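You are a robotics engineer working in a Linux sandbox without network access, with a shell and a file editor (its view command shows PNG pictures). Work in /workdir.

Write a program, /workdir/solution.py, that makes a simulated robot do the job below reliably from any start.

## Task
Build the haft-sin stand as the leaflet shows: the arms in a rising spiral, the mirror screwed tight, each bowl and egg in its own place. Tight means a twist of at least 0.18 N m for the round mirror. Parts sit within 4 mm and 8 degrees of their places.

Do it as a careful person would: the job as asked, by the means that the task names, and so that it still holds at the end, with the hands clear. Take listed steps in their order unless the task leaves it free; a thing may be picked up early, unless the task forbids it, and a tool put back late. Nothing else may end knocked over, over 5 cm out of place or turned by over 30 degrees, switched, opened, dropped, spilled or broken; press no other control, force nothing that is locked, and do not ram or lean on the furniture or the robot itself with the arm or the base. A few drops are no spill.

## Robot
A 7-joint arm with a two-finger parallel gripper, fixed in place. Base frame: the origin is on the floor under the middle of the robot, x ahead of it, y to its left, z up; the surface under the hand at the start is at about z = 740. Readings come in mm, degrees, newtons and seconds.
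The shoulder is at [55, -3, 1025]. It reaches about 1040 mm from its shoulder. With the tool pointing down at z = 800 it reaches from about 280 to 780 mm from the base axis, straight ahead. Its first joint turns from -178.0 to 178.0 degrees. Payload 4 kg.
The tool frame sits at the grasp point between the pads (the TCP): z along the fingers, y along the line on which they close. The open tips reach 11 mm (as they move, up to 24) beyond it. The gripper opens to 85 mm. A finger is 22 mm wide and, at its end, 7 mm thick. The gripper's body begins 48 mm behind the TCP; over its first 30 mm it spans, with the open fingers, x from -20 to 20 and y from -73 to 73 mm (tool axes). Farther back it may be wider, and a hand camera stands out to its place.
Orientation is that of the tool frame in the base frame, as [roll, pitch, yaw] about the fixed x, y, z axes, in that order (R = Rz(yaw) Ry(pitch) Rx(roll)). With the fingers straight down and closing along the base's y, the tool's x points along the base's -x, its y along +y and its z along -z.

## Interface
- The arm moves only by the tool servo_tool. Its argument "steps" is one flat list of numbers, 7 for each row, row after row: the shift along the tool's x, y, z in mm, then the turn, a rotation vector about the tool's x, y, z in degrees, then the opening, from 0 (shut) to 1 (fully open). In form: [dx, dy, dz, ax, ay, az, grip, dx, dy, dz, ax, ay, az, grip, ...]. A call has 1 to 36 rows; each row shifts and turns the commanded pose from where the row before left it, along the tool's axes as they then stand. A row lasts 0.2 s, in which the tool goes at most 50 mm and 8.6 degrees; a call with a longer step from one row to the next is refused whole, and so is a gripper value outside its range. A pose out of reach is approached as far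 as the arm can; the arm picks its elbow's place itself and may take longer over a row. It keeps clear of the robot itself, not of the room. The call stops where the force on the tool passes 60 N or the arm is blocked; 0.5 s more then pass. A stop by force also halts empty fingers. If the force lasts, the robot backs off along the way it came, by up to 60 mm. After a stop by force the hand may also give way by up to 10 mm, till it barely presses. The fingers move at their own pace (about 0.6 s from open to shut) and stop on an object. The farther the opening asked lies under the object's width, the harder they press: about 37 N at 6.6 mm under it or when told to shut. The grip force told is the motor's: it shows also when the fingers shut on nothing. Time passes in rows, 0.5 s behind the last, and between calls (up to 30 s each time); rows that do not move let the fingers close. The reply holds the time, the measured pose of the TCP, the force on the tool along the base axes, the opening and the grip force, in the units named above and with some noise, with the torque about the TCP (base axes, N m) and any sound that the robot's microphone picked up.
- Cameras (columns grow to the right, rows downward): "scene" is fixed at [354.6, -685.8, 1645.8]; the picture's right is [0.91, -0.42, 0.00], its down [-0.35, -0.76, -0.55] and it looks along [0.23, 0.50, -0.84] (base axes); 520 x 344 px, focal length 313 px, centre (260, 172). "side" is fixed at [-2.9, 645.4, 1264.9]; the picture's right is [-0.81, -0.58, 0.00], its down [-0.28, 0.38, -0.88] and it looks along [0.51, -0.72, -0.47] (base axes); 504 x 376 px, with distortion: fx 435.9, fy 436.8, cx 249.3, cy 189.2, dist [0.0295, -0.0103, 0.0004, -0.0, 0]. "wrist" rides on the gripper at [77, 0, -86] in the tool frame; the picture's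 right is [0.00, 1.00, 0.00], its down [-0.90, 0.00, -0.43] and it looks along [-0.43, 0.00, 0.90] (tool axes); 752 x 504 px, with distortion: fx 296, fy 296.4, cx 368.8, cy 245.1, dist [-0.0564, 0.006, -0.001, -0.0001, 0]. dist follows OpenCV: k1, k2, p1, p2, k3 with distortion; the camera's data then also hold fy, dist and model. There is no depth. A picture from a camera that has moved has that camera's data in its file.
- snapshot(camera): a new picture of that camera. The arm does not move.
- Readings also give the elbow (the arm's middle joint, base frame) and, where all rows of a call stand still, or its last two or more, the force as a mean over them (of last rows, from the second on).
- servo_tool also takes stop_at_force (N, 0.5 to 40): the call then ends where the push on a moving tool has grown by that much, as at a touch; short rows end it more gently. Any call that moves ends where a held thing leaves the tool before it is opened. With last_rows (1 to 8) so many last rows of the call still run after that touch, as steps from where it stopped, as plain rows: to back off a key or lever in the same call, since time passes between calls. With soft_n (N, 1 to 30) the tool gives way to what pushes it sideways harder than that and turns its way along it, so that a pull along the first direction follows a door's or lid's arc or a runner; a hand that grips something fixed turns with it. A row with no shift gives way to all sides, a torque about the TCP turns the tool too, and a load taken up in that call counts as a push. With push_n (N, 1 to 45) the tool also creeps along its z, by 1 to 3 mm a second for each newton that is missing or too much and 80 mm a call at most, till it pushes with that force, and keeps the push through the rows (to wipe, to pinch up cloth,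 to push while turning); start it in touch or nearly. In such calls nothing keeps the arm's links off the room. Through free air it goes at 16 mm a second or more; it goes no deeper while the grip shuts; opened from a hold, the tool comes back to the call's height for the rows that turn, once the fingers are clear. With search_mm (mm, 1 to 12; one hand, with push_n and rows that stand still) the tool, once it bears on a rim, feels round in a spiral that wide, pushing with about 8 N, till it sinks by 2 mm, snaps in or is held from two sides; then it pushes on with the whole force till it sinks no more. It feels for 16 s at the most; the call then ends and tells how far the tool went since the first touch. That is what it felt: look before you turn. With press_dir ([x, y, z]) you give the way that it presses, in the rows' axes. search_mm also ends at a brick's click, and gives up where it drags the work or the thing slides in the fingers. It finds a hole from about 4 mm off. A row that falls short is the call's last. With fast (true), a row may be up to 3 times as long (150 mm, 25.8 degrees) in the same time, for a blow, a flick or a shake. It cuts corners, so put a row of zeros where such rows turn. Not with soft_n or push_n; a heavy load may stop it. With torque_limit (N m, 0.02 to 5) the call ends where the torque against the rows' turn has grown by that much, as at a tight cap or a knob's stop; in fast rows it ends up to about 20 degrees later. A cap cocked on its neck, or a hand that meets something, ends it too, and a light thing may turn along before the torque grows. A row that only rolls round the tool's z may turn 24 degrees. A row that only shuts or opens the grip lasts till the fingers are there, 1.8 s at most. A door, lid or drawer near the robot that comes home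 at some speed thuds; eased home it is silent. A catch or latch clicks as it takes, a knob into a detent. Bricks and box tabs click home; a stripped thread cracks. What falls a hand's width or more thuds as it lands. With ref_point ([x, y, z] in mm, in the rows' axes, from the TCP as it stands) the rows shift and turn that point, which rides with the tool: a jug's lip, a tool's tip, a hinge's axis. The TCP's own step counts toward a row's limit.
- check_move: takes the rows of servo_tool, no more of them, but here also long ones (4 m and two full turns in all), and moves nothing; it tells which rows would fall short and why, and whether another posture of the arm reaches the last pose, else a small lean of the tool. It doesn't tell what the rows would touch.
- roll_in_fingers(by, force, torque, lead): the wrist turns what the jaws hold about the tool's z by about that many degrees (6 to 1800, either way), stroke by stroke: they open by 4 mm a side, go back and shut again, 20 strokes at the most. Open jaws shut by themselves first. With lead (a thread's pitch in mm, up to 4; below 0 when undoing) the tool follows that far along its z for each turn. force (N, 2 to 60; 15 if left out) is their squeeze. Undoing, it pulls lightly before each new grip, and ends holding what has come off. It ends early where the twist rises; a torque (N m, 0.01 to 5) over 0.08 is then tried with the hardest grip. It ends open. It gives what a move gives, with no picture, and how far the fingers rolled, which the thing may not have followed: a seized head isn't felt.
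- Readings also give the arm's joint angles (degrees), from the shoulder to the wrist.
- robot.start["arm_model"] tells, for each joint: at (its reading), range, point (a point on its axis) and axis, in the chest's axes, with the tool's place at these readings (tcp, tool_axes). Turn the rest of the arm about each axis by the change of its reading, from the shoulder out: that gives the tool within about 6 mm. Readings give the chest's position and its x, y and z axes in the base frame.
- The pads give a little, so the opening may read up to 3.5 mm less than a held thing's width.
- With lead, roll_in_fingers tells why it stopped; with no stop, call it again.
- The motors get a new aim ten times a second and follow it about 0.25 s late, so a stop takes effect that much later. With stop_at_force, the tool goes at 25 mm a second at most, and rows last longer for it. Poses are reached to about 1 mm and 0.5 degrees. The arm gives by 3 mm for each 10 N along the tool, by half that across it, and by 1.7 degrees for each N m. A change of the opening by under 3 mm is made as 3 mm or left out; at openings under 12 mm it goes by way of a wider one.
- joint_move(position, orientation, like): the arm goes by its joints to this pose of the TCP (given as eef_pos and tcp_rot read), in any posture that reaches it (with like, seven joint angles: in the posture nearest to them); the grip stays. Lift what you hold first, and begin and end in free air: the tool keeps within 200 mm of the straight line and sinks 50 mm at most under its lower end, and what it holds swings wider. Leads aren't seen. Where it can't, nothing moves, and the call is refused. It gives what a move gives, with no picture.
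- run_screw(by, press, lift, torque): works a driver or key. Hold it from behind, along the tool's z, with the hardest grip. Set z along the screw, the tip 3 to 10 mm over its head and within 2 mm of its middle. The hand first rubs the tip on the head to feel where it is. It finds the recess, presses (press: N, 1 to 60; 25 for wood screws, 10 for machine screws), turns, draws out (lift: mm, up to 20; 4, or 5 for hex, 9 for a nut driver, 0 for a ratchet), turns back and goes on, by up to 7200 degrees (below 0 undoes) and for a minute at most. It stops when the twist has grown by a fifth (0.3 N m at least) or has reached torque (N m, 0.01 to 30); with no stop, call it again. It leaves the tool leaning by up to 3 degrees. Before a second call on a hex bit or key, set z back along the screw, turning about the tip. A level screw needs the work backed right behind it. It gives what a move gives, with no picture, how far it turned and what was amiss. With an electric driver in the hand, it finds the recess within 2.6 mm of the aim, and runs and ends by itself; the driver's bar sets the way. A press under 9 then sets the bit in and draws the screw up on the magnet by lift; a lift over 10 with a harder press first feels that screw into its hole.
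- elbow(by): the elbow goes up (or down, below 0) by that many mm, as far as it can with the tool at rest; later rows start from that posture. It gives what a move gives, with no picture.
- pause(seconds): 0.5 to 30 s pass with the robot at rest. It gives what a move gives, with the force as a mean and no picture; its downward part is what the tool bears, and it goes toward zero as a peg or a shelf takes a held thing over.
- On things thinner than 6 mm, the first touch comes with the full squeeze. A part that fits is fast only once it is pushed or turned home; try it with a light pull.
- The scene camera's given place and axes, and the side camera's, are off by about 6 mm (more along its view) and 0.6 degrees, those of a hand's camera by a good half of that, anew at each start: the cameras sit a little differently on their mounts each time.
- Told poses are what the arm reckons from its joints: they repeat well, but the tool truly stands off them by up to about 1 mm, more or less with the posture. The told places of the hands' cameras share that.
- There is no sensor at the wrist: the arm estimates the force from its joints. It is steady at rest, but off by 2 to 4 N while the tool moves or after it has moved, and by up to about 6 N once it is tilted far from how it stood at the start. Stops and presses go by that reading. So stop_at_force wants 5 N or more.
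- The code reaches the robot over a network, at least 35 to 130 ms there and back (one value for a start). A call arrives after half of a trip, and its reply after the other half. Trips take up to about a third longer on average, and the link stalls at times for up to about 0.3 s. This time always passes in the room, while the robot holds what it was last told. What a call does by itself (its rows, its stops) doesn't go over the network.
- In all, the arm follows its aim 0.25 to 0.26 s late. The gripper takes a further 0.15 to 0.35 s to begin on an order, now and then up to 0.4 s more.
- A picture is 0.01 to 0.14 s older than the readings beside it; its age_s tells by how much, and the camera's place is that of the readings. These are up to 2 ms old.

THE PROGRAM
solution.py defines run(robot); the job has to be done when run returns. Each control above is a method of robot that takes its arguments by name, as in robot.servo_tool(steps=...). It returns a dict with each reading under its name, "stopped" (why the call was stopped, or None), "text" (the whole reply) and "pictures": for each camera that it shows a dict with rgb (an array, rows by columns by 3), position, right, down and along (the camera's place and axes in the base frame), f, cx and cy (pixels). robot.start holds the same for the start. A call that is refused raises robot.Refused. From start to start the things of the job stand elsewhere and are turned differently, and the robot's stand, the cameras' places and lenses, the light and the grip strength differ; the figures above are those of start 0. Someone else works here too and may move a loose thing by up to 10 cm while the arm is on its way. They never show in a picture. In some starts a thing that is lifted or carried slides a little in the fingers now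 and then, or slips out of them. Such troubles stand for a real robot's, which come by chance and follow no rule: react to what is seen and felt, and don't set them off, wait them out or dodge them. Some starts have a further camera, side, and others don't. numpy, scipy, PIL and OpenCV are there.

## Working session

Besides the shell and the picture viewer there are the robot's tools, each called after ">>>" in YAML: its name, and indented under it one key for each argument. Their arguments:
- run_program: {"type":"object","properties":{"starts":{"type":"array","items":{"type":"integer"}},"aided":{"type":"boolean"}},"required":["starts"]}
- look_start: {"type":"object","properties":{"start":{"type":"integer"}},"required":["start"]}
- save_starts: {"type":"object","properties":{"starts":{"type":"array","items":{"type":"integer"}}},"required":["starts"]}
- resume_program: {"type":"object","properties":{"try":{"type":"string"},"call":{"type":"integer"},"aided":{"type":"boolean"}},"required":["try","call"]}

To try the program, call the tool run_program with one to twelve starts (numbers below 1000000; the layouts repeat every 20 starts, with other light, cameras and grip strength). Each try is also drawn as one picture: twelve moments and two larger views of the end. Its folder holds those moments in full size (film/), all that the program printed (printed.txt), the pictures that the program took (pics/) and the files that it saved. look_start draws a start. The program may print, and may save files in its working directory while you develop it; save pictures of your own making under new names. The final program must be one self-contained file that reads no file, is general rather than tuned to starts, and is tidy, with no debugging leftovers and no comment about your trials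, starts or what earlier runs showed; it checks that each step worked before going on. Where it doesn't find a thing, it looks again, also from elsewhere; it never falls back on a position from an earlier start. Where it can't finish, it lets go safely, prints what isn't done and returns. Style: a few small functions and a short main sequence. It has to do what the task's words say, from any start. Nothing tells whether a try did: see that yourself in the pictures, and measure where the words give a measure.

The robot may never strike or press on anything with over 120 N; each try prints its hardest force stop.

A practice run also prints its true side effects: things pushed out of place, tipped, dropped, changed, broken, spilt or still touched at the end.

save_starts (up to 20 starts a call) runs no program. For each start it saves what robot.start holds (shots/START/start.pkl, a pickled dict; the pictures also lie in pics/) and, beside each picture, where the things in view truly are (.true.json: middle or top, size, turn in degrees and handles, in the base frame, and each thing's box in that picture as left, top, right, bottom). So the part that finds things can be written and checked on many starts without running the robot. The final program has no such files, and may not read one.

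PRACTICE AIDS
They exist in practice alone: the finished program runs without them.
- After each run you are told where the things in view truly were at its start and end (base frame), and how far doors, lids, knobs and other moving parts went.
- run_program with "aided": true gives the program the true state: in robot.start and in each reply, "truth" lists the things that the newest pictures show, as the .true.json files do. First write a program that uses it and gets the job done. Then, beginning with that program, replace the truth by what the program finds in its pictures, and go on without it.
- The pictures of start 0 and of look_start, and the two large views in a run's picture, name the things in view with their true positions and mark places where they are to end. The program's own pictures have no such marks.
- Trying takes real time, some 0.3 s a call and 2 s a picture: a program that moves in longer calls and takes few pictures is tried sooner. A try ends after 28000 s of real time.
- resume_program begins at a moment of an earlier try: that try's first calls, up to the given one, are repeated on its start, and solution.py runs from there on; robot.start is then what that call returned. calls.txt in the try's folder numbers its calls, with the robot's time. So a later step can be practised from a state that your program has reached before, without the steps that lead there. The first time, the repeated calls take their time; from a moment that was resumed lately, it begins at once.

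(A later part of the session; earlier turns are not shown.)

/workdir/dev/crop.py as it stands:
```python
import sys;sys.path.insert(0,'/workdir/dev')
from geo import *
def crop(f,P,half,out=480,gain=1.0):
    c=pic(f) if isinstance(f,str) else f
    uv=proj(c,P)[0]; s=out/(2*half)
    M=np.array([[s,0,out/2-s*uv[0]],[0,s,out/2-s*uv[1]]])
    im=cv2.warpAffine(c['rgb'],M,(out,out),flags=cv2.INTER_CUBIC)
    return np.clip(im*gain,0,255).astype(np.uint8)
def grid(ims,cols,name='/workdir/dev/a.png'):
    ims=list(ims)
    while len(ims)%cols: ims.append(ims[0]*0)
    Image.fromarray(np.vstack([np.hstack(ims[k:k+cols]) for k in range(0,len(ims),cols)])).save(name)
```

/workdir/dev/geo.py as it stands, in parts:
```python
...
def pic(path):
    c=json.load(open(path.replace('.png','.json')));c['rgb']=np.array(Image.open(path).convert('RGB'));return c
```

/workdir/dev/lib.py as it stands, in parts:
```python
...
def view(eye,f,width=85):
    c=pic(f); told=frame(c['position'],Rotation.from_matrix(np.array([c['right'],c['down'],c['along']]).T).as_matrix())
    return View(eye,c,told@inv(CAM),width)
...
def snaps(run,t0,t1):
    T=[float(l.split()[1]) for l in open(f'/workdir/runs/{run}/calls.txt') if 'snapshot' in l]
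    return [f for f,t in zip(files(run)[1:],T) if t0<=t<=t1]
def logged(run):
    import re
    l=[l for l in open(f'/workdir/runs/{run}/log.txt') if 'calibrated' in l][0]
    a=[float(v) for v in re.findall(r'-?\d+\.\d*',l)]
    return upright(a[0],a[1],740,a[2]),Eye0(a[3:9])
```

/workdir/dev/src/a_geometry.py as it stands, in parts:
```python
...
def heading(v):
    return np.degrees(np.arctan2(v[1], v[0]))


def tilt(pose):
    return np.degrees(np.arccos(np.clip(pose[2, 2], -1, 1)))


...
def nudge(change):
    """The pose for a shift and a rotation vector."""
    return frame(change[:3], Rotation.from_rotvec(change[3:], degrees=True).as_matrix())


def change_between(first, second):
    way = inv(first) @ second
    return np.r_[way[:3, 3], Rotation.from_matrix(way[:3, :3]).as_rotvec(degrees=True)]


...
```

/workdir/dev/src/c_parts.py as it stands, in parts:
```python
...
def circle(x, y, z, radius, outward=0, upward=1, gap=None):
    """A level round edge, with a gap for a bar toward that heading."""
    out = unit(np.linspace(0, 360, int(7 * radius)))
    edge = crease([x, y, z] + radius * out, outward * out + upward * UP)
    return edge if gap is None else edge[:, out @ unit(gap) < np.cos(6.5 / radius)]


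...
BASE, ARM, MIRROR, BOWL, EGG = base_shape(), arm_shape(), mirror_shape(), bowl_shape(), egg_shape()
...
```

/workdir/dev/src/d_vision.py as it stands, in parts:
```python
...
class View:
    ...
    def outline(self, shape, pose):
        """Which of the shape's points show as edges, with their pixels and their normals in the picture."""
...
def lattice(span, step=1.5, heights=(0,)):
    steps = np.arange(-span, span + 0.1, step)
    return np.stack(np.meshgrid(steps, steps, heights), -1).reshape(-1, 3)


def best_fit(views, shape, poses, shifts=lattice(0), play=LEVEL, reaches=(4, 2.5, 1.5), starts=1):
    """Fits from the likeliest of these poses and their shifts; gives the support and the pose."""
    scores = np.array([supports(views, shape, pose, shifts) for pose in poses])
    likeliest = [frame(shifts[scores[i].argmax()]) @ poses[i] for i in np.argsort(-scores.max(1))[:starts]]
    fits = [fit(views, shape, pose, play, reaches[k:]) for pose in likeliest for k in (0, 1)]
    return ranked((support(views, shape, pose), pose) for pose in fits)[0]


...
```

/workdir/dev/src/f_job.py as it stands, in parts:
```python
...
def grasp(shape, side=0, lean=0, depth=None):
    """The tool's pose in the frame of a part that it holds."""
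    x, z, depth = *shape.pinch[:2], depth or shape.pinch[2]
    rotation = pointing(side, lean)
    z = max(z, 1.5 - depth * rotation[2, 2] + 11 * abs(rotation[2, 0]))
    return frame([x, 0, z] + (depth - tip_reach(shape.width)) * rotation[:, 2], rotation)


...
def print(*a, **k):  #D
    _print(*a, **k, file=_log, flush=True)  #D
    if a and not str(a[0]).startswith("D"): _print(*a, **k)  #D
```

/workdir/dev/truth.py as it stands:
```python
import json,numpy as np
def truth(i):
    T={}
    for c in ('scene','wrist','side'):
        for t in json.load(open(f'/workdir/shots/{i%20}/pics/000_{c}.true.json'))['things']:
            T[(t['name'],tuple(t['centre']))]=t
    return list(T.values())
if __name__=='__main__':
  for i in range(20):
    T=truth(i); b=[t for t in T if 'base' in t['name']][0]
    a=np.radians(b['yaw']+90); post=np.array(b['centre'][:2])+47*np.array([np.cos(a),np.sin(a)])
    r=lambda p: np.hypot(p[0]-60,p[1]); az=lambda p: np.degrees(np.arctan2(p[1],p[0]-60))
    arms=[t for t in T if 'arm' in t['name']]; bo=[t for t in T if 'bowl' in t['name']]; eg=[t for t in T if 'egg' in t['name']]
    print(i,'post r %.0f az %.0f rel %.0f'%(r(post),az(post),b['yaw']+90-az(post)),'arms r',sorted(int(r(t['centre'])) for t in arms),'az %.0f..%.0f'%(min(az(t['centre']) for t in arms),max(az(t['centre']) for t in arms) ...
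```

```bash
cd /workdir; head -40 runs/035_start16/log.txt | cut -c1-250; echo; echo =====9; head -75 runs/035_start9/log.txt | cut -c1-300
```

```text
D base [0.8 0.8 0.3 0.3 0.2]
D calibrated [ 471.   536.8 -125.5] [ 1.4 -1.3  1.9 -0.  -0.1  0.2] [0.87, 0.84, 0.83, 0.83, 0.85, 0.89, 0.88, 0.89, 0.89, 0.88, 0.88]
D arm 0.73 [ 257.4  736.3 -122.6]; D arm 0.71 [ 151.6  804.3 -122.9]; D arm 0.71 [120.2 522.7  57.3]; D arm 0.7 [ 115.9  632.5 -122.8]; D arm 0.7 [ 14.1 591.   57.3]; D arm 0.69 [ 222.1  564.2 -122.8]; D arm 0.61 [155.8 694.4  57.3]; 
D egg 0.89 [577.1   9.5   0. ]; D egg 0.83 [444.3 144.    0. ]; D egg 0.83 [488.2  98.9   0. ]; D egg 0.83 [533.2  54.3   0. ]; 
D yellow egg 7; D blue egg 5; D red egg 2; D pink egg 5; 
D uts 0.8 [685.8 250.7   0. ]; D anu 0.76 [625.4 312.5   0. ]; D jed 0.74 [499.4 188.3   0. ]; D lic 0.72 [561.8 249.6   0. ]; D ple 0.62 [623.  187.8   0. ]; D mac 0.61 [746.8 188.9   0. ]; D ins 0.59 [684.1 126.5   0. ]; 
D sprouts 1; D samanu 7; D senjed 2; D garlic 3; D apple 1; D sumac 2; D coins 6; 
D ror 0.58 [600.4  87.5 134.7]; 
D pick an arm 5.6 [767.  85. 774. 180. -15. -28.] 176.1
D   locate 0.71 0.71 [-0.2 -0.5  0.2]
D   locate 0.68 0.65 [-0.   0.1 -0. ]
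D   locate 0.64 0.58 [0. 0. 0.]
D   grip 10.0 44.3 [-0.5  0.3 -0.3  0.  -0.  -0. ]
D insert [628.  52. 804. 180. -15.   2.] 5.3
D   carry [805, 805, 805, 832, 930, 930, 930, 930, 930]
D   hold 0.84 [ 1.3 -0.6 -1.5 -7.9] 10.0
D   base 277 0.91 [-0.  -0.2  0. ] 0.91 [-0.1 -0.2  0. ]
D   hover [-0.2  0.2 -0.2 -0.  -0.1  0. ]
D   hold 0.8 [ 0.   0.4  0.4 -1. ] 10.0
D   lower 84.0 [ 33.3   0.  -77.1  -0.1  -0.4  -0.1] [-1.7, -1.8, 1.2] True
D   search None
D   lower 80.8 [ 32.5   1.2 -73.9   1.    0.7  -0.8] [-1.5, 0.0, 1.7] True
D   search stopped in row 3: it sank and bears again, or is held from two sides; the commanded pose is now the measured one
D   lower 81.0 [ 32.2   1.1 -74.3   0.9   1.6  -0.6] [-1.1, -0.5, 4.3] True
D   search stopped in row 3: it sank and bears again, or is held from two sides; the commanded pose is now the measured one
Trouble: an arm does not go home
D time 301.2 [441.5 494.2 878.5] 10.0
Trouble: there is no spot to set an arm down
D time 302.2 [441.5 494.1 878.6] 10.0
Trouble: there is no spot to set an arm down
D time 303.3 [441.5 494.1 878.7] 10.0
Trouble: there is no spot to set an arm down
D time 304.4 [441.5 494.1 878.8] 10.0
Trouble: there is no spot to set an arm down
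D time 305.4 [441.5 494.1 878.9] 10.0
Trouble: there is no spot to set an arm down
D time 306.5 [441.5 494.  879. ] 10.0
Trouble: there is no spot to set an arm down
D time 307.5 [441.8 494.1 879.1] 10.0
Trouble: there is no spot to set an arm down

=====9
D base [0.9 0.9 0.4 0.3 0.3]
D calibrated [588.8  11.8 169.4] [-2.7 -0.4  0.7  0.1 -0.2 -0.1] [0.9, 0.87, 0.86, 0.78, 0.85, 0.86, 0.89, 0.87, 0.9, 0.88, 0.88]
D arm 0.7 [350.5 270.2   0.2]; D arm 0.69 [604.5 396.  179.9]; D arm 0.68 [440.4 333.1 179.9]; D arm 0.67 [514.3 332.9  -0.1]; D arm 0.67 [350.5 396.5  -0.1]; D arm 0.65 [439.9 206.7 179.9]; D arm 0.65 [604.2 269.5 179.8]; 
D egg 0.83 [ 335.8 -403.5    0. ]; D egg 0.83 [ 336.2 -340.3    0. ]; D egg 0.83 [ 336.2 -276.6    0. ]; D egg 0.77 [ 336.1 -213.3    0. ]; 
D yellow egg 17; D blue egg 13; D red egg 11; D pink egg 10; 
D uts 0.81 [ 584.2 -307.9    0. ]; D anu 0.73 [ 584.6 -221.4    0. ]; D jed 0.71 [ 407.9 -221.3    0. ]; D lic 0.69 [ 583.2 -394.6    0. ]; D ple 0.68 [ 495.3 -220.7    0. ]; D mac 0.63 [ 496.3 -308.5    0. ]; D ins 0.63 [ 495.7 -395.4    0. ]; 
D sprouts 6; D samanu 7; D senjed 11; D garlic 6; D apple 9; D sumac 6; D coins 7; 
D ror 0.59 [ 408.2 -364.2   90.3]; 
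D pick an arm 3.2 [472.  45. 774. 180.  10. 135.] 144.2
D   locate 0.62 0.62 [-0.4  0.7  0. ]
D   locate 0.61 0.59 [-0.1 -0.  -0. ]
D   locate 0.57 0.5 [-0.1 -0.  -0. ]
D   grip 10.1 32.3 [-0.8 -0.8 -0.   0.  -0.4 -0.4]
D insert [484.   2. 804. 180.  10. 167.] 3.1
D   carry [805, 805, 805, 805, 805, 824, 916, 930, 930, 930, 930]
D   hold 0.7 [ 0.5  0.6 -0.5 -0.3] 10.1
D   base 488 0.89 [-0.1  0.1  0. ] 0.89 [-0.2  0.1 -0. ]
D   hover [-0.4 -0.   0.3 -0.4  0.2 -0.4]
D   hold 0.69 [ 0.3  0.1  0.  -0.1] 10.1
D   lower -0.2 [ 0.1 -0.2  0.1  0.1  0.  -0.3] [1.8, -0.3, 1.6] True
D   placed 0.56 [ 0.6  0.3  0.   0.   0.  -0.2]
D pick an arm 1.4 [395.  32. 772. 180.   0. 148.] 259.4
D   locate 0.63 0.63 [-0.4  0.6 -0.1]
D   locate 0.62 0.6 [-0.1 -0.1  0. ]
D   locate 0.58 0.52 [-0.3  0.1 -0. ]
D   grip 10.1 32.1 [-0.4 -0.8  0.3  0.   0.  -0. ]
D insert [ 497.   -2.  816.  180.    0. -137.] 5.3
D   carry [803, 803, 803, 803, 803, 803, 803, 803, 803, 803, 803, 832, 861, 928, 928, 928]
D   hold 0.64 [0.4 0.2 0.4 0.2] 10.1
D   base 547 0.91 [-0.1 -0.  -0. ] 0.91 [-0.1 -0.  -0. ]
D   hover [ 0.5  0.7 -1.3  0.   0.  -0.2]
D   hold 0.67 [ 0.1 -0.1 -0.   0.1] 10.1
D   lower 0.0 [ 0.2 -0.5 -0.   0.1 -0.  -0.3] [2.4, 2.2, 2.1] True
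D   placed 0.61 [0.1 0.2 0.  0.  0.  0. ]
D pick an arm 0.2 [518.  50. 772. 180.   0. 130.] 350.2
D   locate 0.62 0.62 [ 0.1 -0.4  0. ]
D   locate 0.59 0.56 [ 0.1 -0.1  0. ]
D   locate 0.57 0.52 [ 0.1 -0.1 -0. ]
D   grip 10.1 31.8 [ 0.2 -0.4 -0.   0.3  0.3 -0.3]
D insert [531.  -3. 830. 180.   0.  96.] 6.2
D   carry [804, 804, 804, 804, 804, 804, 809, 828, 847, 928, 928, 928, 928, 928]
Trouble: a move was stopped (the held thing left the tool; the commanded pose is now the measured one)
D time 406.9 [586.   54.5 928.1] 0.0
D inspect 0.9 [ 0.2 -0.1  0. ]
D arm 0.71 [604.  269.5 179.9]; D arm 0.68 [514.1 332.8   0. ]; D arm 0.67 [349.9 269.9  -0.1]; D arm 0.65 [604.4 395.9 179.8]; 
D   stray 0.53 [519.3  32.  833.5] [(np.float64(0.18), 'an arm', [510.3, 28.2, 822.9], np.float64(819.1), 7)]
D egg 0.82 [ 336.1 -403.2    0. ]; D egg 0.81 [ 335.5 -339.9    0. ]; D egg 0.76 [ 335.8 -213.1    0. ]; D egg 0.76 [ 335.9 -276.1    0. ]; 
D yellow egg 17; D blue egg 13; D red egg 11; D pink egg 11; 
D uts 0.79 [ 584.  -308.6    0. ]; D anu 0.72 [ 583.7 -394.7    0. ]; D jed 0.7 [ 584.2 -221.8    0. ]; D lic 0.7 [ 407.6 -222.2    0. ]; D ple 0.69 [ 495.1 -221.7    0. ]; D mac 0.61 [ 495.4 -308.8    0. ]; D ins 0.59 [ 495.  -395.8    0. ]; 
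D sprouts 4; D samanu 10; D senjed 12; D garlic 5; D apple 9; D sumac 7; D coins 14; 
D ror 0.47 [ 407.8 -364.2   74. ]; 
Trouble: an arm is not to be seen
D time 557.2 [518.6  35.5 986. ] 85.3
D inspect 0.9 [ 0.2 -0.1  0. ]
D arm 0.7 [604.4 395.8 179.9]; D arm 0.69 [514.2 332.6  -0. ]; D arm 0.69 [350.2 269.9  -0.2]; D arm 0.65 [604.2 269.3 179.8]; 
D   stray 0.31 [554.4  79.  785.2] [(np.float64(0.26), 'an arm', [557.7, 75.9, 779.2], np.float64(765.4), 6)]
D   stray 0.3 [588.4  12.1 807.9] [(np.float64(0.33), 'an arm', [589.3, 13.2, 806.5], np.float64(783.6), 6)]
D egg 0.87 [ 335.8 -403.2    0. ]; D egg 0.84 [ 335.7 -340.4    0. ]; D egg 0.84 [ 336.  -276.6    0. ]; D egg 0.83 [ 336.3 -213.5    0. ]; 
D yellow egg 15; D blue egg 12; D red egg 11; D pink egg 11; 
D uts 0.79 [ 583.4 -307.9    0. ]; D anu 0.76 [ 584.2 -221.3    0. ]; D jed 0.72 [ 407.9 -222.2    0. ]; D lic 0.7 [ 495.  -222.1    0. ]; D ple 0.69 [ 583.4 -394.9    0. ]; D mac 0.61 [ 496.1 -395.     0. ]; D ins 0.57 [ 497.6 -310.4    0. ]; 
D sprouts 5; D samanu 5; D senjed 10; D garlic 7; D apple 9; D sumac 6; D coins 16; 
D ror 0.59 [ 408.  -364.    90.4]; 
Trouble: an arm is not to be seen
D time 770.8 [588.6  15.6 961.6] 85.3
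D inspect 0.9 [-0.1  0.1 -0. ]
D arm 0.7 [604.5 395.8 179.9]; D arm 0.69 [350.1 269.9  -0.1]; D arm 0.68 [514.3 332.7  -0. ]; D arm 0.65 [604.2 269.4 179.8]; 
D   stray 0.32 [444.9 -35.3 783.5] [(np.float64(0.22), 'an arm', [437.5, -28.2, 780.8], np.float64(778.2), 11)]
D   stray 0.3 [585.2  12.3 827.5] [(np.float64(0.27), 'an arm', [584.6, 13.5, 824.6], np.float64(804.0), 5)]
D egg 0.84 [ 335.8 -403.4    0. ]; D egg 0.83 [ 336.4 -340.     0. ]; D egg 0.82 [ 336.2 -276.6    0. ]; D egg 0.8 [ 336.2 -213.3    0. ]; 
D yellow egg 18; D blue egg 13; D red egg 13; D pink egg 13; 
D uts 0.78 [ 583.8 -307.7    0. ]; D anu 0.73 [ 584.9 -221.6    0. ]; D jed 0.69 [ 583.4 -394.7    0. ]; D lic 0.65 [ 408.5 -222.2    0. ]; D ple 0.64 [ 495.  -220.3    0. ]; D mac 0.64 [ 495.8 -308.     0. ]; D ins 0.6 [ 495.4 -395.     0. ]; 
D sprouts 6; D samanu 10; D senjed 13; D garlic 8; D apple 11; D sumac 7; D coins 11; 
D ror 0.58 [ 408.  -364.1   90.1]; 
Trouble: an arm is not to be seen
D time 978.7 [585.1  16.1 980.4] 85.3
```

```bash
cd /workdir; head -150 runs/035_start5/log.txt | cut -c1-250
```

```text
D base [0.8 0.8 0.4 0.3 0.3]
D calibrated [ 473.2  564.8 -141.1] [ 0.  -1.  -2.1 -0.  -0.2  0.3] [0.87, 0.85, 0.82, 0.83, 0.86, 0.85, 0.84, 0.87, 0.88, 0.88, 0.87]
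D arm 0.68 [ 251.7  733.3 -139.3]; D arm 0.68 [-23.6 663.3  40.7]; D arm 0.65 [ 168.9  829.1 -139.3]; D arm 0.63 [  86.   674.1 -139.4]; D arm 0.62 [ 59.  567.4  40.7]; D arm 0.62 [ 168.6  578.2 -139.4]; D arm 0.62 [141.8 722.5  40.7]; 
D egg 0.87 [529.5  78.3   0. ]; D egg 0.85 [404.7 221.9   0. ]; D egg 0.82 [446.3 174.    0. ]; D egg 0.79 [487.9 125.9   0. ]; 
D yellow egg 11; D blue egg 11; D red egg 12; D pink egg 9; 
D uts 0.78 [653.9 312.4   0. ]; D anu 0.75 [597.2 377.9   0. ]; D jed 0.71 [465.3 262.1   0. ]; D lic 0.67 [531.  319.2   0. ]; D ple 0.61 [586.6 254.7   0. ]; D mac 0.6 [644.3 189.1   0. ]; D ins 0.59 [710.6 245.9   0. ]; 
D sprouts 7; D samanu 8; D senjed 10; D garlic 7; D apple 8; D sumac 6; D coins 9; 
D ror 0.52 [557.8 154.7 131.4]; 
D pick an arm 6.9 [800.  85. 774. 180. -20. -44.] 187.2
D   locate 0.6 0.6 [0.3 0.1 0. ]
D   locate 0.57 0.53 [-0.1 -0.2 -0. ]
D   locate 0.56 0.54 [-0.  -0.1  0. ]
D   grip 10.1 41.6 [ 0.5 -0.4  0.4 -0.   0.1  0. ]
D insert [653.  55. 804. 180. -20. -16.] 6.0
D   carry [806, 806, 806, 819, 930, 930, 930, 930, 930]
D   hold 0.83 [ 0.4 -0.6 -0.2 -0.5] 10.1
D   base 237 0.89 [0. 0. 0.] 0.89 [0. 0. 0.]
D   hover [-0.3  0.1 -1.2  0.   0.  -0.3]
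D   hold 0.83 [ 0.2 -0.2 -0.  -0.1] 10.1
D   lower -0.6 [0.2 0.  0.7 0.1 0.  0.2] [-2.8, -1.1, 2.5] True
D   placed 0.51 [-0.5 -0.2  0.   0.   0.  -0.2]
D pick an arm 2.9 [722.  77. 773. 180.   5. 143.] 302.6
D   locate 0.6 0.6 [0.1 0.3 0.1]
D   locate 0.59 0.57 [-0.1 -0.1 -0.1]
D   locate 0.54 0.47 [-0.2 -0.   0. ]
D   grip 10.1 41.4 [0.1 0.1 0.6 0.2 0.1 0.2]
D insert [ 664.   52.  817.  180.    5. -141.] 4.5
D   carry [804, 804, 804, 929, 929, 929, 929, 915, 929, 929, 929, 929, 929, 929, 929]
D   hold 0.63 [-0.8 -0.4  0.9  0.3] 10.1
D   base 557 0.89 [-0.1  0.2 -0.1] 0.89 [-0.1  0.2 -0.1]
D   hover [ 0.4 -0.5 -0.2  0.3  0.1 -0.2]
D   hold 0.59 [0.2 0.1 0.  0.1] 10.1
D   lower 0.1 [ 0.1 -0.3 -0.1 -0.  -0.2 -0.3] [0.7, 3.9, 2.4] True
D   placed 0.54 [0.3 0.1 0.  0.  0.  0. ]
D pick an arm 1.1 [555.  82. 772. 180.   0. 139.] 409.1
D   locate 0.64 0.64 [-0.3  0.2  0.1]
D   locate 0.61 0.59 [ 0.  -0.1  0. ]
D   locate 0.58 0.52 [-0.1  0.  -0. ]
D   grip 10.1 42.2 [ 0.1  0.5  0.2  0.   0.  -0.2]
D insert [700.  50. 830. 180.   0. -89.] 6.7
D   carry [803, 803, 803, 803, 803, 803, 803, 803, 803, 832, 928, 928, 928, 928]
D   hold 0.64 [-0.9  0.1  0.6  0.2] 10.1
D   base 383 0.83 [ 0.1 -0.   0. ] 0.83 [ 0.1 -0.   0. ]
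D   hover [ 0.4 -0.4 -0.6  0.3  0.3 -0.3]
D   hold 0.66 [ 0.2  0.2 -0.3 -0. ] 10.1
D   lower -0.4 [ 0.3 -0.3  0.4  0.1 -0.4 -0. ] [0.0, 0.7, 1.9] True
D   placed 0.62 [ 0.2 -0.   0.   0.   0.   0.1]
D pick an arm 3.1 [691.  94. 774. 180.  10. 126.] 514.2
D   locate 0.62 0.62 [ 0.2 -0.3  0. ]
D   locate 0.62 0.6 [ 0.1 -0.1  0.1]
D   locate 0.6 0.55 [ 0.1 -0.  -0. ]
D   grip 10.1 41.6 [ 0.  -0.   0.1 -0.   0.1 -0. ]
D insert [731.  52. 846. 180.  10. 141.] 4.4
D   carry [805, 805, 805, 805, 805, 823, 848, 873, 930, 930, 930]
D   hold 0.63 [-0.3  0.2  0.2 -0.2] 10.1
D   base 168 0.87 [0.1 0.  0. ] 0.87 [0.1 0.  0. ]
D   hover [ 0.2 -0.1 -0.3 -0.  -0.3 -0.1]
D   hold 0.66 [ 0.1  0.1 -0.2 -0. ] 10.1
D   lower -0.7 [ 0.1 -0.5  0.7 -0.3 -0.1  0.2] [2.9, 1.6, 3.1] True
D   placed 0.42 [-1.3  0.   0.   0.   0.  -0.3]
D pick an arm 6.0 [756.  82. 774. 180.  15. 139.] 602.8
D   locate 0.64 0.64 [-0.1 -0.5  0.1]
D   locate 0.63 0.61 [ 0.2 -0.1  0. ]
D   locate 0.6 0.52 [-0.  0. -0.]
D   grip 10.1 42.0 [ 0.2 -0.4  0.  -0.2  0.  -0. ]
D insert [ 738.   54.  860.  180.   15. -170.] 4.9
D   carry [805, 805, 805, 805, 875, 875, 875, 835, 849, 849, 849, 849, 909, 930, 930]
D   hold 0.63 [ 1.2  0.2  0.8 -0.1] 10.1
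D   base 167 0.84 [ 0.  -0.2 -0. ] 0.84 [ 0.  -0.2 -0. ]
D   hover [-0.2  0.2 -0.6  0.1  0.1 -0.3]
D   hold 0.58 [-0.   0.1  0.1  0.1] 10.1
D   lower -0.2 [-0.3 -0.1  0.3 -0.1  0.1  0.1] [1.7, 1.6, 3.4] True
D   placed 0.43 [-1.6  0.1  0.   0.   0.  -0.3]
D pick an arm 4.3 [594.  87. 774. 180.  10. 134.] 688.6
D   locate 0.6 0.6 [ 0.  -0.2 -0. ]
D   locate 0.59 0.57 [ 0.1 -0.1  0.1]
D   locate 0.57 0.55 [0.1 0.  0. ]
D   grip 10.1 42.2 [ 0.2 -0.3  0.6 -0.1 -0.1 -0.4]
D insert [ 719.   57.  874.  180.   10. -121.] 6.5
D   carry [805, 805, 805, 805, 805, 805, 805, 805, 805, 805, 833, 863, 916, 930, 930]
D   hold 0.7 [ 0.6  0.   0.5 -0.1] 10.1
D   base 338 0.83 [0.  0.2 0. ] 0.83 [0.  0.2 0. ]
D   hover [-0.3 -0.2  0.6 -0.2 -0.1 -0.3]
D   hold 0.7 [ 0.3  0.2 -0.1  0.1] 10.1
D   lower -0.4 [-0.2 -0.4  0.5  0.1 -0.   0.2] [0.6, 0.2, 2.4] True
D   placed 0.43 [ 0.9 -0.3  0.   0.   0.   0.1]
D pick an arm 0.1 [646.  91. 772. 180.   0. 130.] 788.1
D   locate 0.59 0.59 [-0.3  0.3  0.1]
D   locate 0.59 0.58 [0.1 0.  0. ]
D   locate 0.56 0.52 [-0.1 -0.  -0. ]
D   grip 10.1 42.6 [ 0.1 -0.3  0.7  0.3 -0.4 -0. ]
D insert [684.  57. 886. 180.   0. 110.] 6.0
D   carry [804, 804, 804, 804, 831, 901, 914, 928, 928]
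D   hold 0.57 [ 0.4 -0.2  0.8 -0.2] 10.1
D   base 448 0.85 [-0.2 -0.   0. ] 0.86 [-0.2 -0.1  0. ]
D   hover [ 0.8 -0.   0.8  0.3  0.1 -0.3]
D   hold 0.59 [ 0.3  0.4  0.  -0. ] 10.1
D   lower -0.5 [ 0.  -0.3  0.5  0.  -0.2  0.1] [1.9, -0.5, 2.7] True
D   placed 0.52 [ 1.  -0.5  0.   0.   0.   0.7]
D pick the mirror 9.2 [521.  17. 778. 180.  -0. -66.] 867.4
D   locate 0.56 0.56 [-0.2  0.2  0.1]
D   locate 0.6 0.61 [-0.   0.2 -0.6]
D   locate 0.64 0.67 [-0.2  0.  -0.3]
D   grip 27.9 42.0 [-0.2  0.6  0.2 -0.1 -0.1  0. ]
D   park 4 0 [555.  82. 778. 180.   0. 139.]
D   carry [842, 850, 854, 854, 854, 854, 854, 854, 854, 854, 854, 854, 809, 823, 823, 823, 809, 809, 809, 809, 809]
D   lower -0.3 [-0.7  0.3  0.3  0.  -0.1  0. ] [-0.1, 0.1, 1.4] True
Trouble: there is no way to put the mirror in its place
D time 949.8 [136.2 550.3 837.6] 48.5
D inspect 0.85 [ 0.2 -0.1 -0. ]
D   arm 0.66 [-0.2 -0.4  0.  -0.   0.2  0.6]
D   arm 0.67 [-0.3 -0.4  0.   0.  -0.   0.9]
D   arm 0.75 [-0.1  0.3  0.  -0.   0.2  0.6]
D   arm 0.71 [ 0.2 -0.2  0.  -0.   0.3  0.9]
D   arm 0.76 [ 0.1  0.4  0.  -0.   1.5 -0.2]
D   arm 0.82 [-0.2  0.1  0.   0.   2.5 -0.2]
D   arm 0.71 [-0.3 -0.6  0.   0.   7.5  0.4]
D egg 0.87 [529.3  78.    0. ]; D egg 0.83 [488. 126.   0.]; D egg 0.8 [446.6 173.7   0. ]; D egg 0.78 [405.1 221.5   0. ]; 
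D yellow egg 11; D blue egg 9; D red egg 6; D pink egg 7; 
D uts 0.76 [653.6 312.7   0. ]; D anu 0.71 [598.  378.4   0. ]; D jed 0.69 [465.2 262.8   0. ]; D lic 0.68 [530.6 319.4   0. ]; D ple 0.66 [710.5 246.8   0. ]; D mac 0.57 [587.5 254.1   0. ]; D ins 0.56 [644.1 188.2   0. ]; 
D sprouts 5; D samanu 9; D senjed 9; D garlic 8; D apple 9; D sumac 7; D coins 14; 
D ror 0.54 [135.6 551.1  41.3]; 
D pick the mirror 0.7 [556.  82. 778. 180.   0. 139.] 1058.4
D   locate 0.53 0.53 [-0.1  0.2 -0.5]
D   locate 0.55 0.53 [-0.1  0.2  0.2]
D   locate 0.57 0.6 [-0.2  0.1  0.4]
D   grip 27.9 41.2 [ 0.8 -0.5  0.4 -0.   0.  -0.2]
D   park 4 0 [555.  82. 778. 180.   0. 139.]
D   carry [809, 809]
D   lower -0.5 [-0.4  0.2  0.5 -0.2 -0.1 -0.2] [-0.4, -0.3, 1.6] True
Trouble: there is no way to put the mirror in its place
D time 1134.8 [135.9 550.1 837.7] 48.5
D inspect 0.85 [-0.  -0.1 -0. ]
D   arm 0.66 [ 0.   0.1  0.   0.   0.2 -0. ]
D   arm 0.66 [ 0.  -0.2  0.   0.   0.2  0.1]
D   arm 0.74 [-0.  -0.3  0.   0.   0.2  0.2]
D   arm 0.7 [ 0.  -0.1  0.  -0.   0.1  0.1]
D   arm 0.75 [ 0.  -0.1  0.   0.   0.2  0.1]
D   arm 0.81 [-0.  -0.2  0.  -0.   0.1  0.2]
D   arm 0.71 [-0.  -0.2  0.   0.   0.   0.2]
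D egg 0.87 [528.9  78.1   0. ]; D egg 0.86 [405.  221.7   0. ]; D egg 0.84 [446.4 173.8   0. ]; D egg 0.81 [487.8 125.5   0. ]; 
D yellow egg 10; D blue egg 13; D red egg 10; D pink egg 7; 
D uts 0.78 [597.4 378.4   0. ]; D anu 0.71 [653.6 312.3   0. ]; D jed 0.71 [464.5 261.8   0. ]; D lic 0.69 [530.8 320.5   0. ]; D ple 0.6 [587.8 254.1   0. ]; D mac 0.59 [710.8 246.2   0. ]; D ins 0.58 [644.2 189.2   0. ]; 
D sprouts 6; D samanu 4; D senjed 8; D garlic 8; D apple 9; D sumac 6; D coins 3; 
D ror 0.6 [135.7 551.4  40.2]; 
D pick the mirror 0.7 [556.  82. 778. 180.   0. 138.] 1237.9
D   locate 0.55 0.55 [-0.3  0.4 -0.4]
D   locate 0.57 0.56 [0.  0.  0.2]
D   locate 0.58 0.6 [-0.3  0.   0.8]
D   grip 27.9 41.2 [ 0.4 -0.1  0.8  0.1 -0.2  0. ]
```

```bash
cd /workdir/dev; cat > w8.py <<'E'
from lib import *
run='035_start16'; F=snaps(run,176,400); print(F)
ims=[cv2.resize(pic(f)['rgb'],None,fx=1,fy=1) for f in F[-2:]]
from PIL import Image
Image.fromarray(np.hstack(ims)).save('a.png')
E
OMP_NUM_THREADS=1 python w8.py; sed -n '95,150p' ../runs/035_start16/calls.txt | cut -c1-200
```

```text
['/workdir/runs/035_start16/pics/108_wrist.png', '/workdir/runs/035_start16/pics/119_wrist.png', '/workdir/runs/035_start16/pics/124_wrist.png', '/workdir/runs/035_start16/pics/127_wrist.png', '/workdir/runs/035_start16/pics/142_wrist.png', '/workdir/runs/035_start16/pics/148_wrist.png']
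95 226.9 s servo_tool
96 227.9 s pause
97 228.0 s snapshot
98 229.5 s servo_tool
99 232.0 s servo_tool
100 233.0 s pause
101 233.1 s snapshot
102 236.1 s servo_tool
103 237.2 s pause
104 237.2 s snapshot
105 238.1 s servo_tool
106 239.3 s servo_tool
107 240.5 s servo_tool
108 241.7 s joint_move
109 242.8 s joint_move
110 243.8 s joint_move
111 245.0 s joint_move
112 246.0 s joint_move
113 248.7 s joint_move
114 250.4 s joint_move
115 251.3 s joint_move
116 252.9 s servo_tool
117 254.0 s pause
118 254.0 s snapshot
119 255.6 s servo_tool
120 256.4 s servo_tool
121 263.3 s servo_tool
122 264.3 s pause
123 264.4 s snapshot
124 267.9 s servo_tool
125 285.0 s servo_tool
126 287.5 s servo_tool
127 292.1 s servo_tool
128 294.4 s servo_tool
129 301.2 s servo_tool
130 302.2 s pause
131 303.3 s pause
132 304.4 s pause
133 305.4 s pause
134 306.5 s pause
135 307.5 s pause
136 308.6 s pause
137 309.6 s pause
138 310.7 s pause
139 311.7 s pause
140 312.8 s pause
141 313.8 s pause
142 314.9 s pause
143 315.9 s pause
```

View /workdir/dev/a.png

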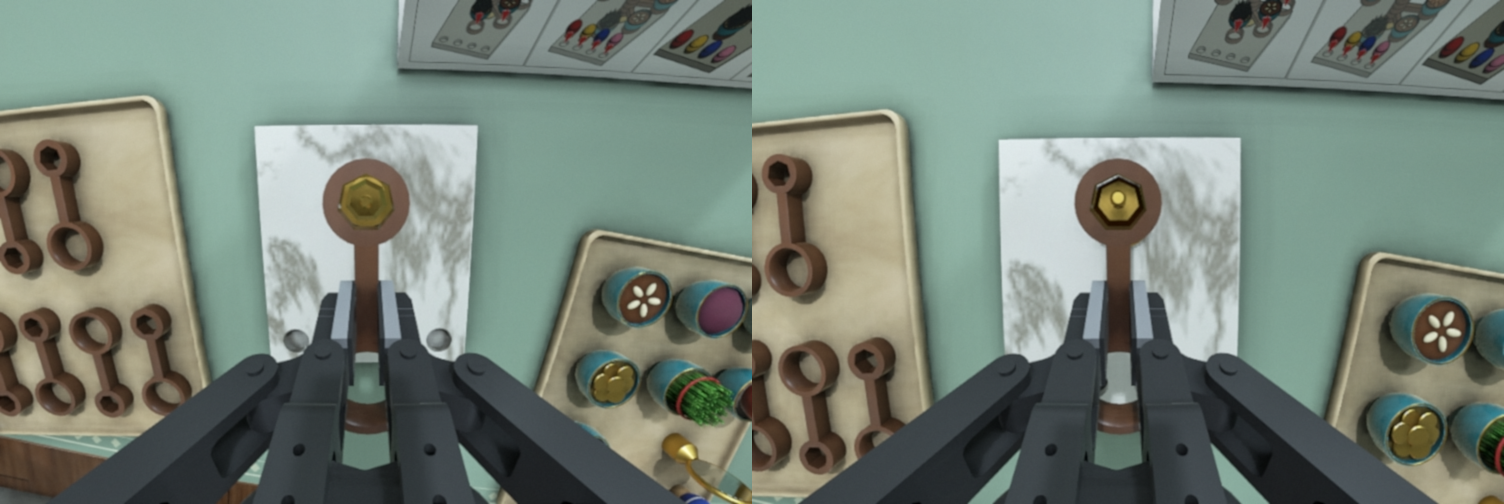

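View /workdir/runs/035_start16/film.png

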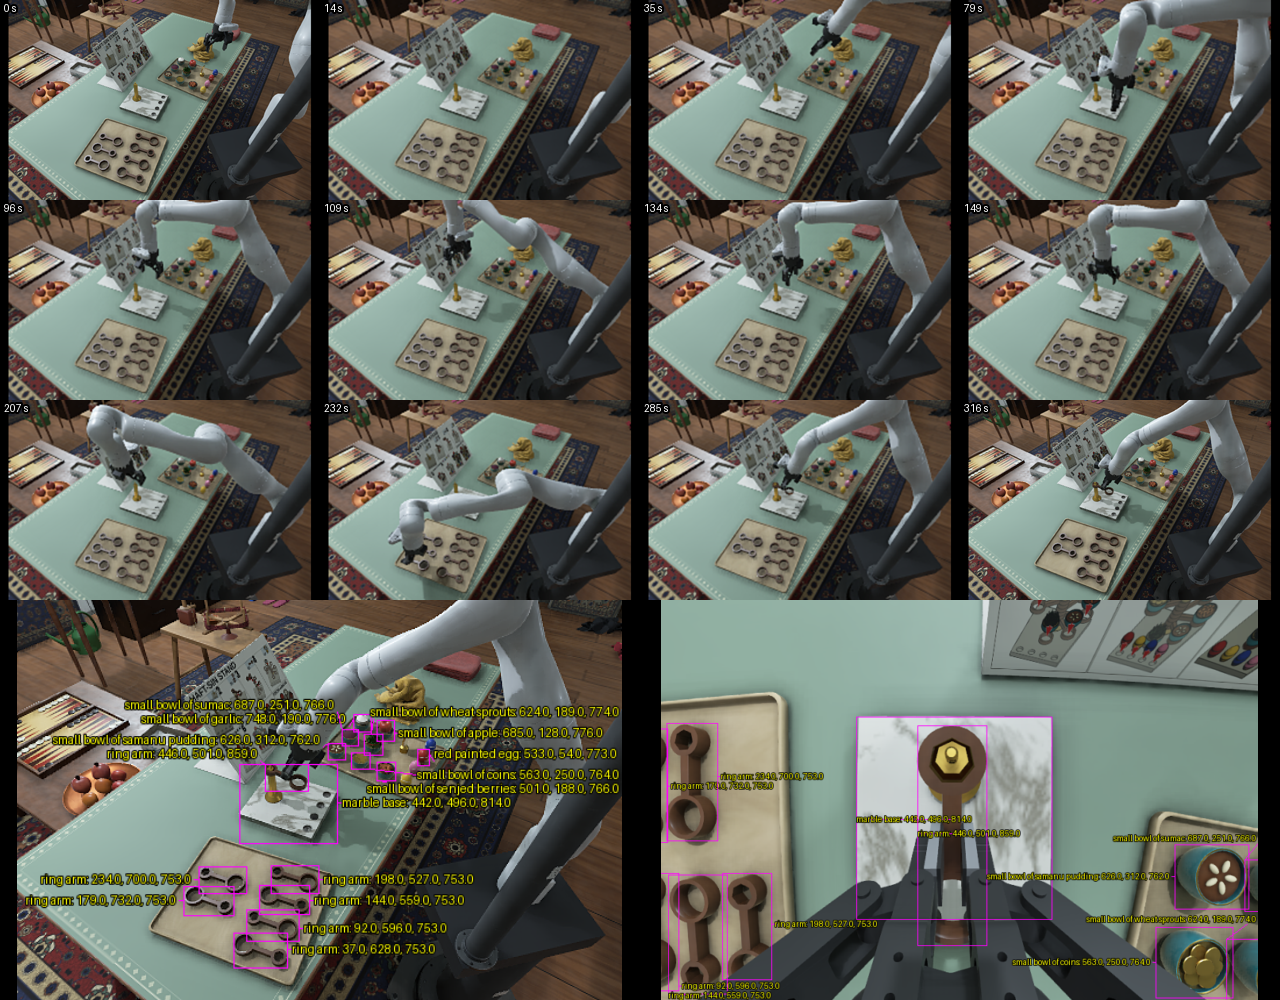

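```bash
cd /workdir/dev; cat > w8.py <<'E'
from lib import *
run='035_start16'; B,e=logged(run); F=snaps(run,176,400)
ims=[]
for f in F[-2:]:
    v=view(e,f,10)
    hold=grasp(ARM,0,-15); 
    pose=v.tool@inv(hold); print(pose[:3,3],heading(pose[:,0]),tilt(pose))
    for t in range(-12,9,2):
        s,p=best_fit([v],ARM,[pose@nudge([0,0,0,0,t,0])],lattice(3),(1.5,.5,1.5,0,0,0))
        print(t,round(s,3),change_between(pose,p)[:3],len(v.outline(ARM,p)[0]))
        if t in(-8,0):
            im=v.lens['rgb'].copy(); im[v.free==0]//=2; v2=v; 
            im=cv2.resize(im[130:470,290:450],None,fx=2.6,fy=2.6,interpolation=cv2.INTER_CUBIC)
            for q in v.outline(ARM,p)[1]: cv2.circle(im,(int((q.real-290+.5)*2.6),int((q.imag-130+.5)*2.6)),1,(255,0,255),-1)
            ims.append(im)
from PIL import Image
Image.fromarray(np.hstack(ims)).save('a.png')
E
OMP_NUM_THREADS=1 python w8.py
```

```text
[427.68 476.13 874.25] 54.65597998687989 30.078079596482738
-12 0.055 [ 2.78 -0.61 -2.8 ] 334
-10 0.023 [ 4.77 -0.91 -0.9 ] 349
-8 0.024 [ 2.47  0.2  -1.93] 356
-6 0.033 [ 3.47 -0.88 -0.41] 379
-4 0.052 [ 1.71  3.06 -0.92] 388
-2 0.101 [ 4.09 -0.41 -2.73] 405
0 0.142 [ 2.71 -0.45 -3.29] 410
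2 0.129 [ 2.03 -2.44  0.04] 431
4 0.179 [-0.92  0.23 -1.61] 405
6 0.197 [-1.03 -0.57  0.67] 415
8 0.236 [-3.55 -0.56 -0.13] 418
[429.33 479.34 836.03] 54.36406304051497 37.58068753434938
-12 0.037 [ 2.95 -1.06 -2.76] 341
-10 0.026 [ 1.77 -0.52 -1.77] 344
-8 0.021 [-0.62 -0.18 -0.25] 334
-6 0.009 [ 3.55 -0.45 -0.5 ] 368
-4 0.063 [ 2.21  4.1  -0.56] 412
-2 0.08 [ 3.61 -0.78 -2.09] 414
0 0.111 [ 2.22 -0.95 -1.7 ] 418
2 0.115 [ 2.01 -2.54  0.51] 424
4 0.155 [-0.03 -0.85  0.55] 415
6 0.178 [-1.63 -0.82  0.3 ] 421
8 0.196 [-3.91 -0.68 -0.34] 412
```

View /workdir/dev/a.png

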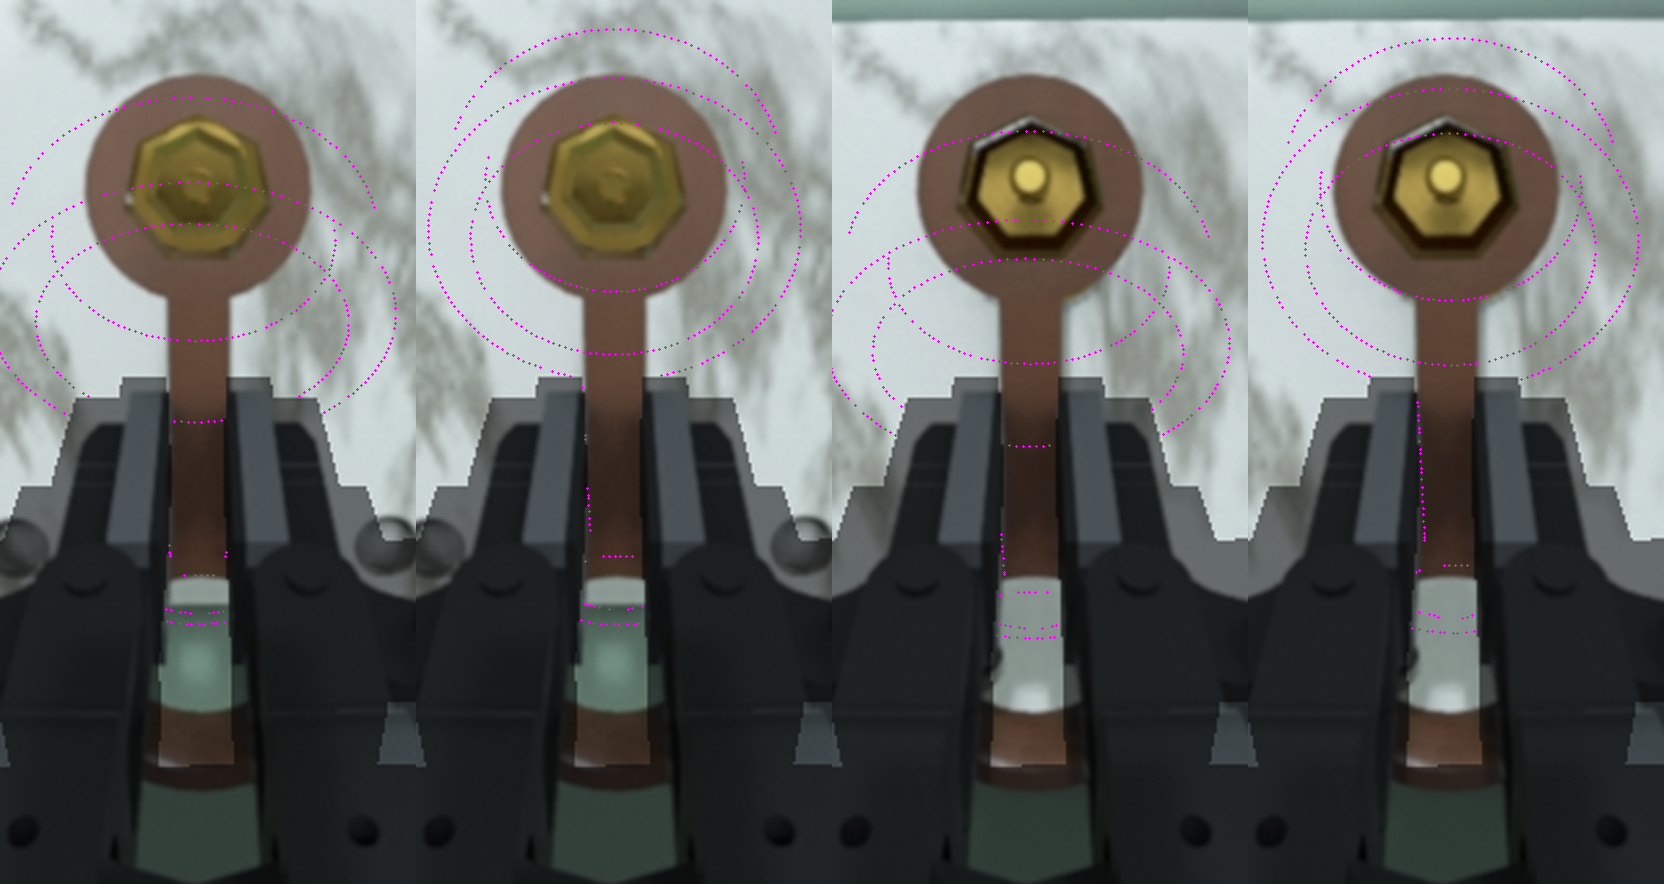

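```bash
cd /workdir/dev; sed -i 's/grasp(ARM,0,-15)/grasp(ARM,180,15)/' w8.py; OMP_NUM_THREADS=1 python w8.py
```

```text
[470.82 536.77 894.29] -125.50898873050247 0.295676404613325
-12 0.822 [ 1.89  0.22 -0.78] 170
-10 0.841 [ 1.53  0.22 -1.08] 169
-8 0.837 [ 1.16  0.23 -1.4 ] 177
-6 0.782 [ 0.79  0.24 -1.34] 178
-4 0.746 [ 0.38  0.23 -1.57] 178
-2 0.77 [-0.03  0.22 -1.61] 180
0 0.817 [-0.43  0.23 -1.33] 196
2 0.76 [-0.84  0.24 -1.32] 195
4 0.679 [-1.3   0.24 -1.28] 211
6 0.67 [-1.73  0.24 -1.07] 215
8 0.711 [-2.14  0.24 -0.47] 225
[470.77 537.19 865.63] -125.59839160765942 7.580876243438847
-12 0.794 [ 1.95  0.19 -0.65] 168
-10 0.804 [ 1.57  0.2  -0.95] 165
-8 0.786 [ 1.19  0.21 -1.14] 175
-6 0.754 [ 0.81  0.22 -1.3 ] 179
-4 0.741 [ 0.42  0.21 -1.37] 180
-2 0.766 [ 0.01  0.21 -1.44] 180
0 0.827 [-0.38  0.22 -1.21] 198
2 0.743 [-0.81  0.22 -1.14] 196
4 0.694 [-1.25  0.22 -1.05] 208
6 0.672 [-1.69  0.22 -0.9 ] 213
8 0.729 [-2.11  0.22 -0.23] 214
```

View /workdir/dev/a.png

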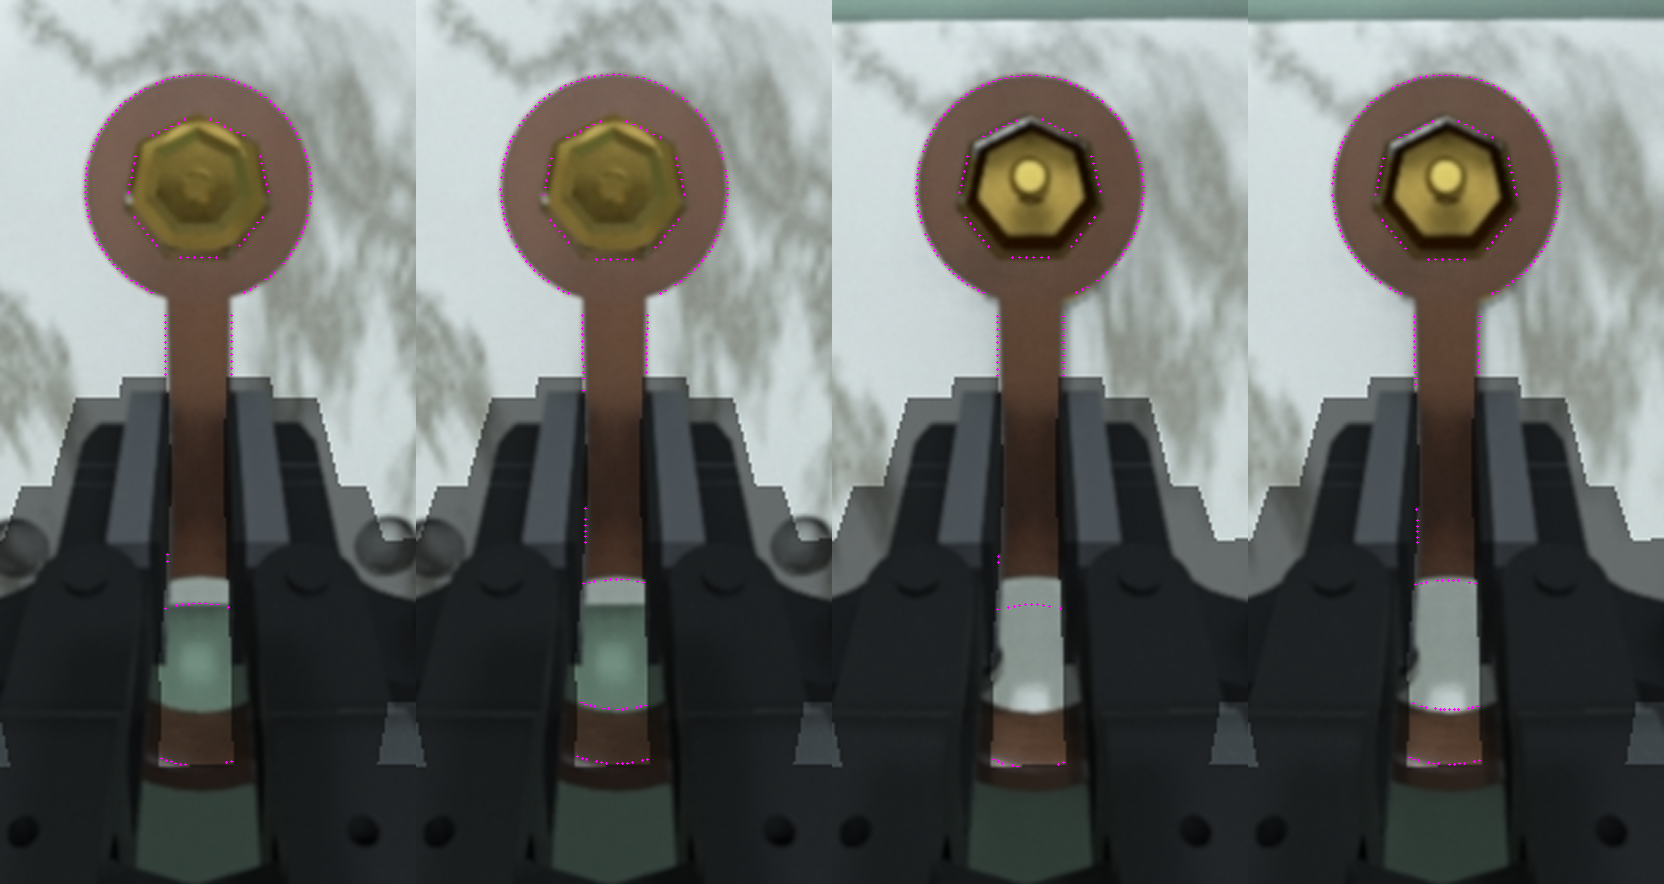

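```bash
cd /workdir/dev; cat > w9.py <<'E'
from lib import *
run='035_start9'; F=snaps(run,407,560); print(len(F))
from PIL import Image
ims=[pic(f)['rgb'][60:400,170:580] for f in F[9:]]
ims+=[np.zeros_like(ims[0])]*(8-len(ims))
Image.fromarray(np.vstack([np.hstack(ims[:4]),np.hstack(ims[4:8])])).save('a.png')
E
OMP_NUM_THREADS=1 python w9.py; grep -n "def add_mirror" -A32 src_v1/f_job.py; ls /workdir/shots | head -50
```

```text
16
248:    def add_mirror(self):
249-        """It is set on so that it ends facing the front after its four turns and a bit."""
250-        hand, mirror, base, free = self.hand, self.scene.mirror, self.scene.base, []
251-        if not mirror.placed:
252-            goal = self.wound_back(base.pose @ upright(0, 0, 138, 168))
253-            self.fetch(mirror, goal)
254-            self.insert(inv(base.pose) @ goal)
255-            self.stroke(free)
256-            self.leave_mirror()
257-        for _ in range(14):
258-            tool = self.wound_back(mirror.pose) @ grasp(MIRROR)
259-            hand.travel(lifted(tool, 82), tool[2, 3] + 82)
260-            hand.expect(hand.slide(tool, 4, stop_at_force=10))
261-            hand.jaws(0)
262-            if abs(hand.width - MIRROR.width) > 3.5:
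263-                raise Trouble("the fingers did not get the mirror")
264-            self.held = inv(grasp(MIRROR))
265-            tight = self.stroke(free)
266-            self.leave_mirror()
267-            if tight:
268-                return
269-        raise Trouble("the mirror does not get tight")
270-
271-    def clear_hand(self):
272-        """Sets down what is still held, and raises the hand."""
273-        hand, part = self.hand, self.holding
274-        if part and hand.width > part.shape.width / 2:
275-            self.set_down(self.vacated[-1])
276-        self.holding = None
277-        hand.jaws(max(hand.opening, hand.width + 10) if hand.width < 75 else 85)
278-        hand.slide(lifted(hand.pose, max(0, TRANSIT - hand.pose[2, 3])))
279-
280-    def attempt(self, step, *arguments):
0
1
10
11
12
13
14
15
16
17
18
19
2
3
4
5
6
7
8
9
```

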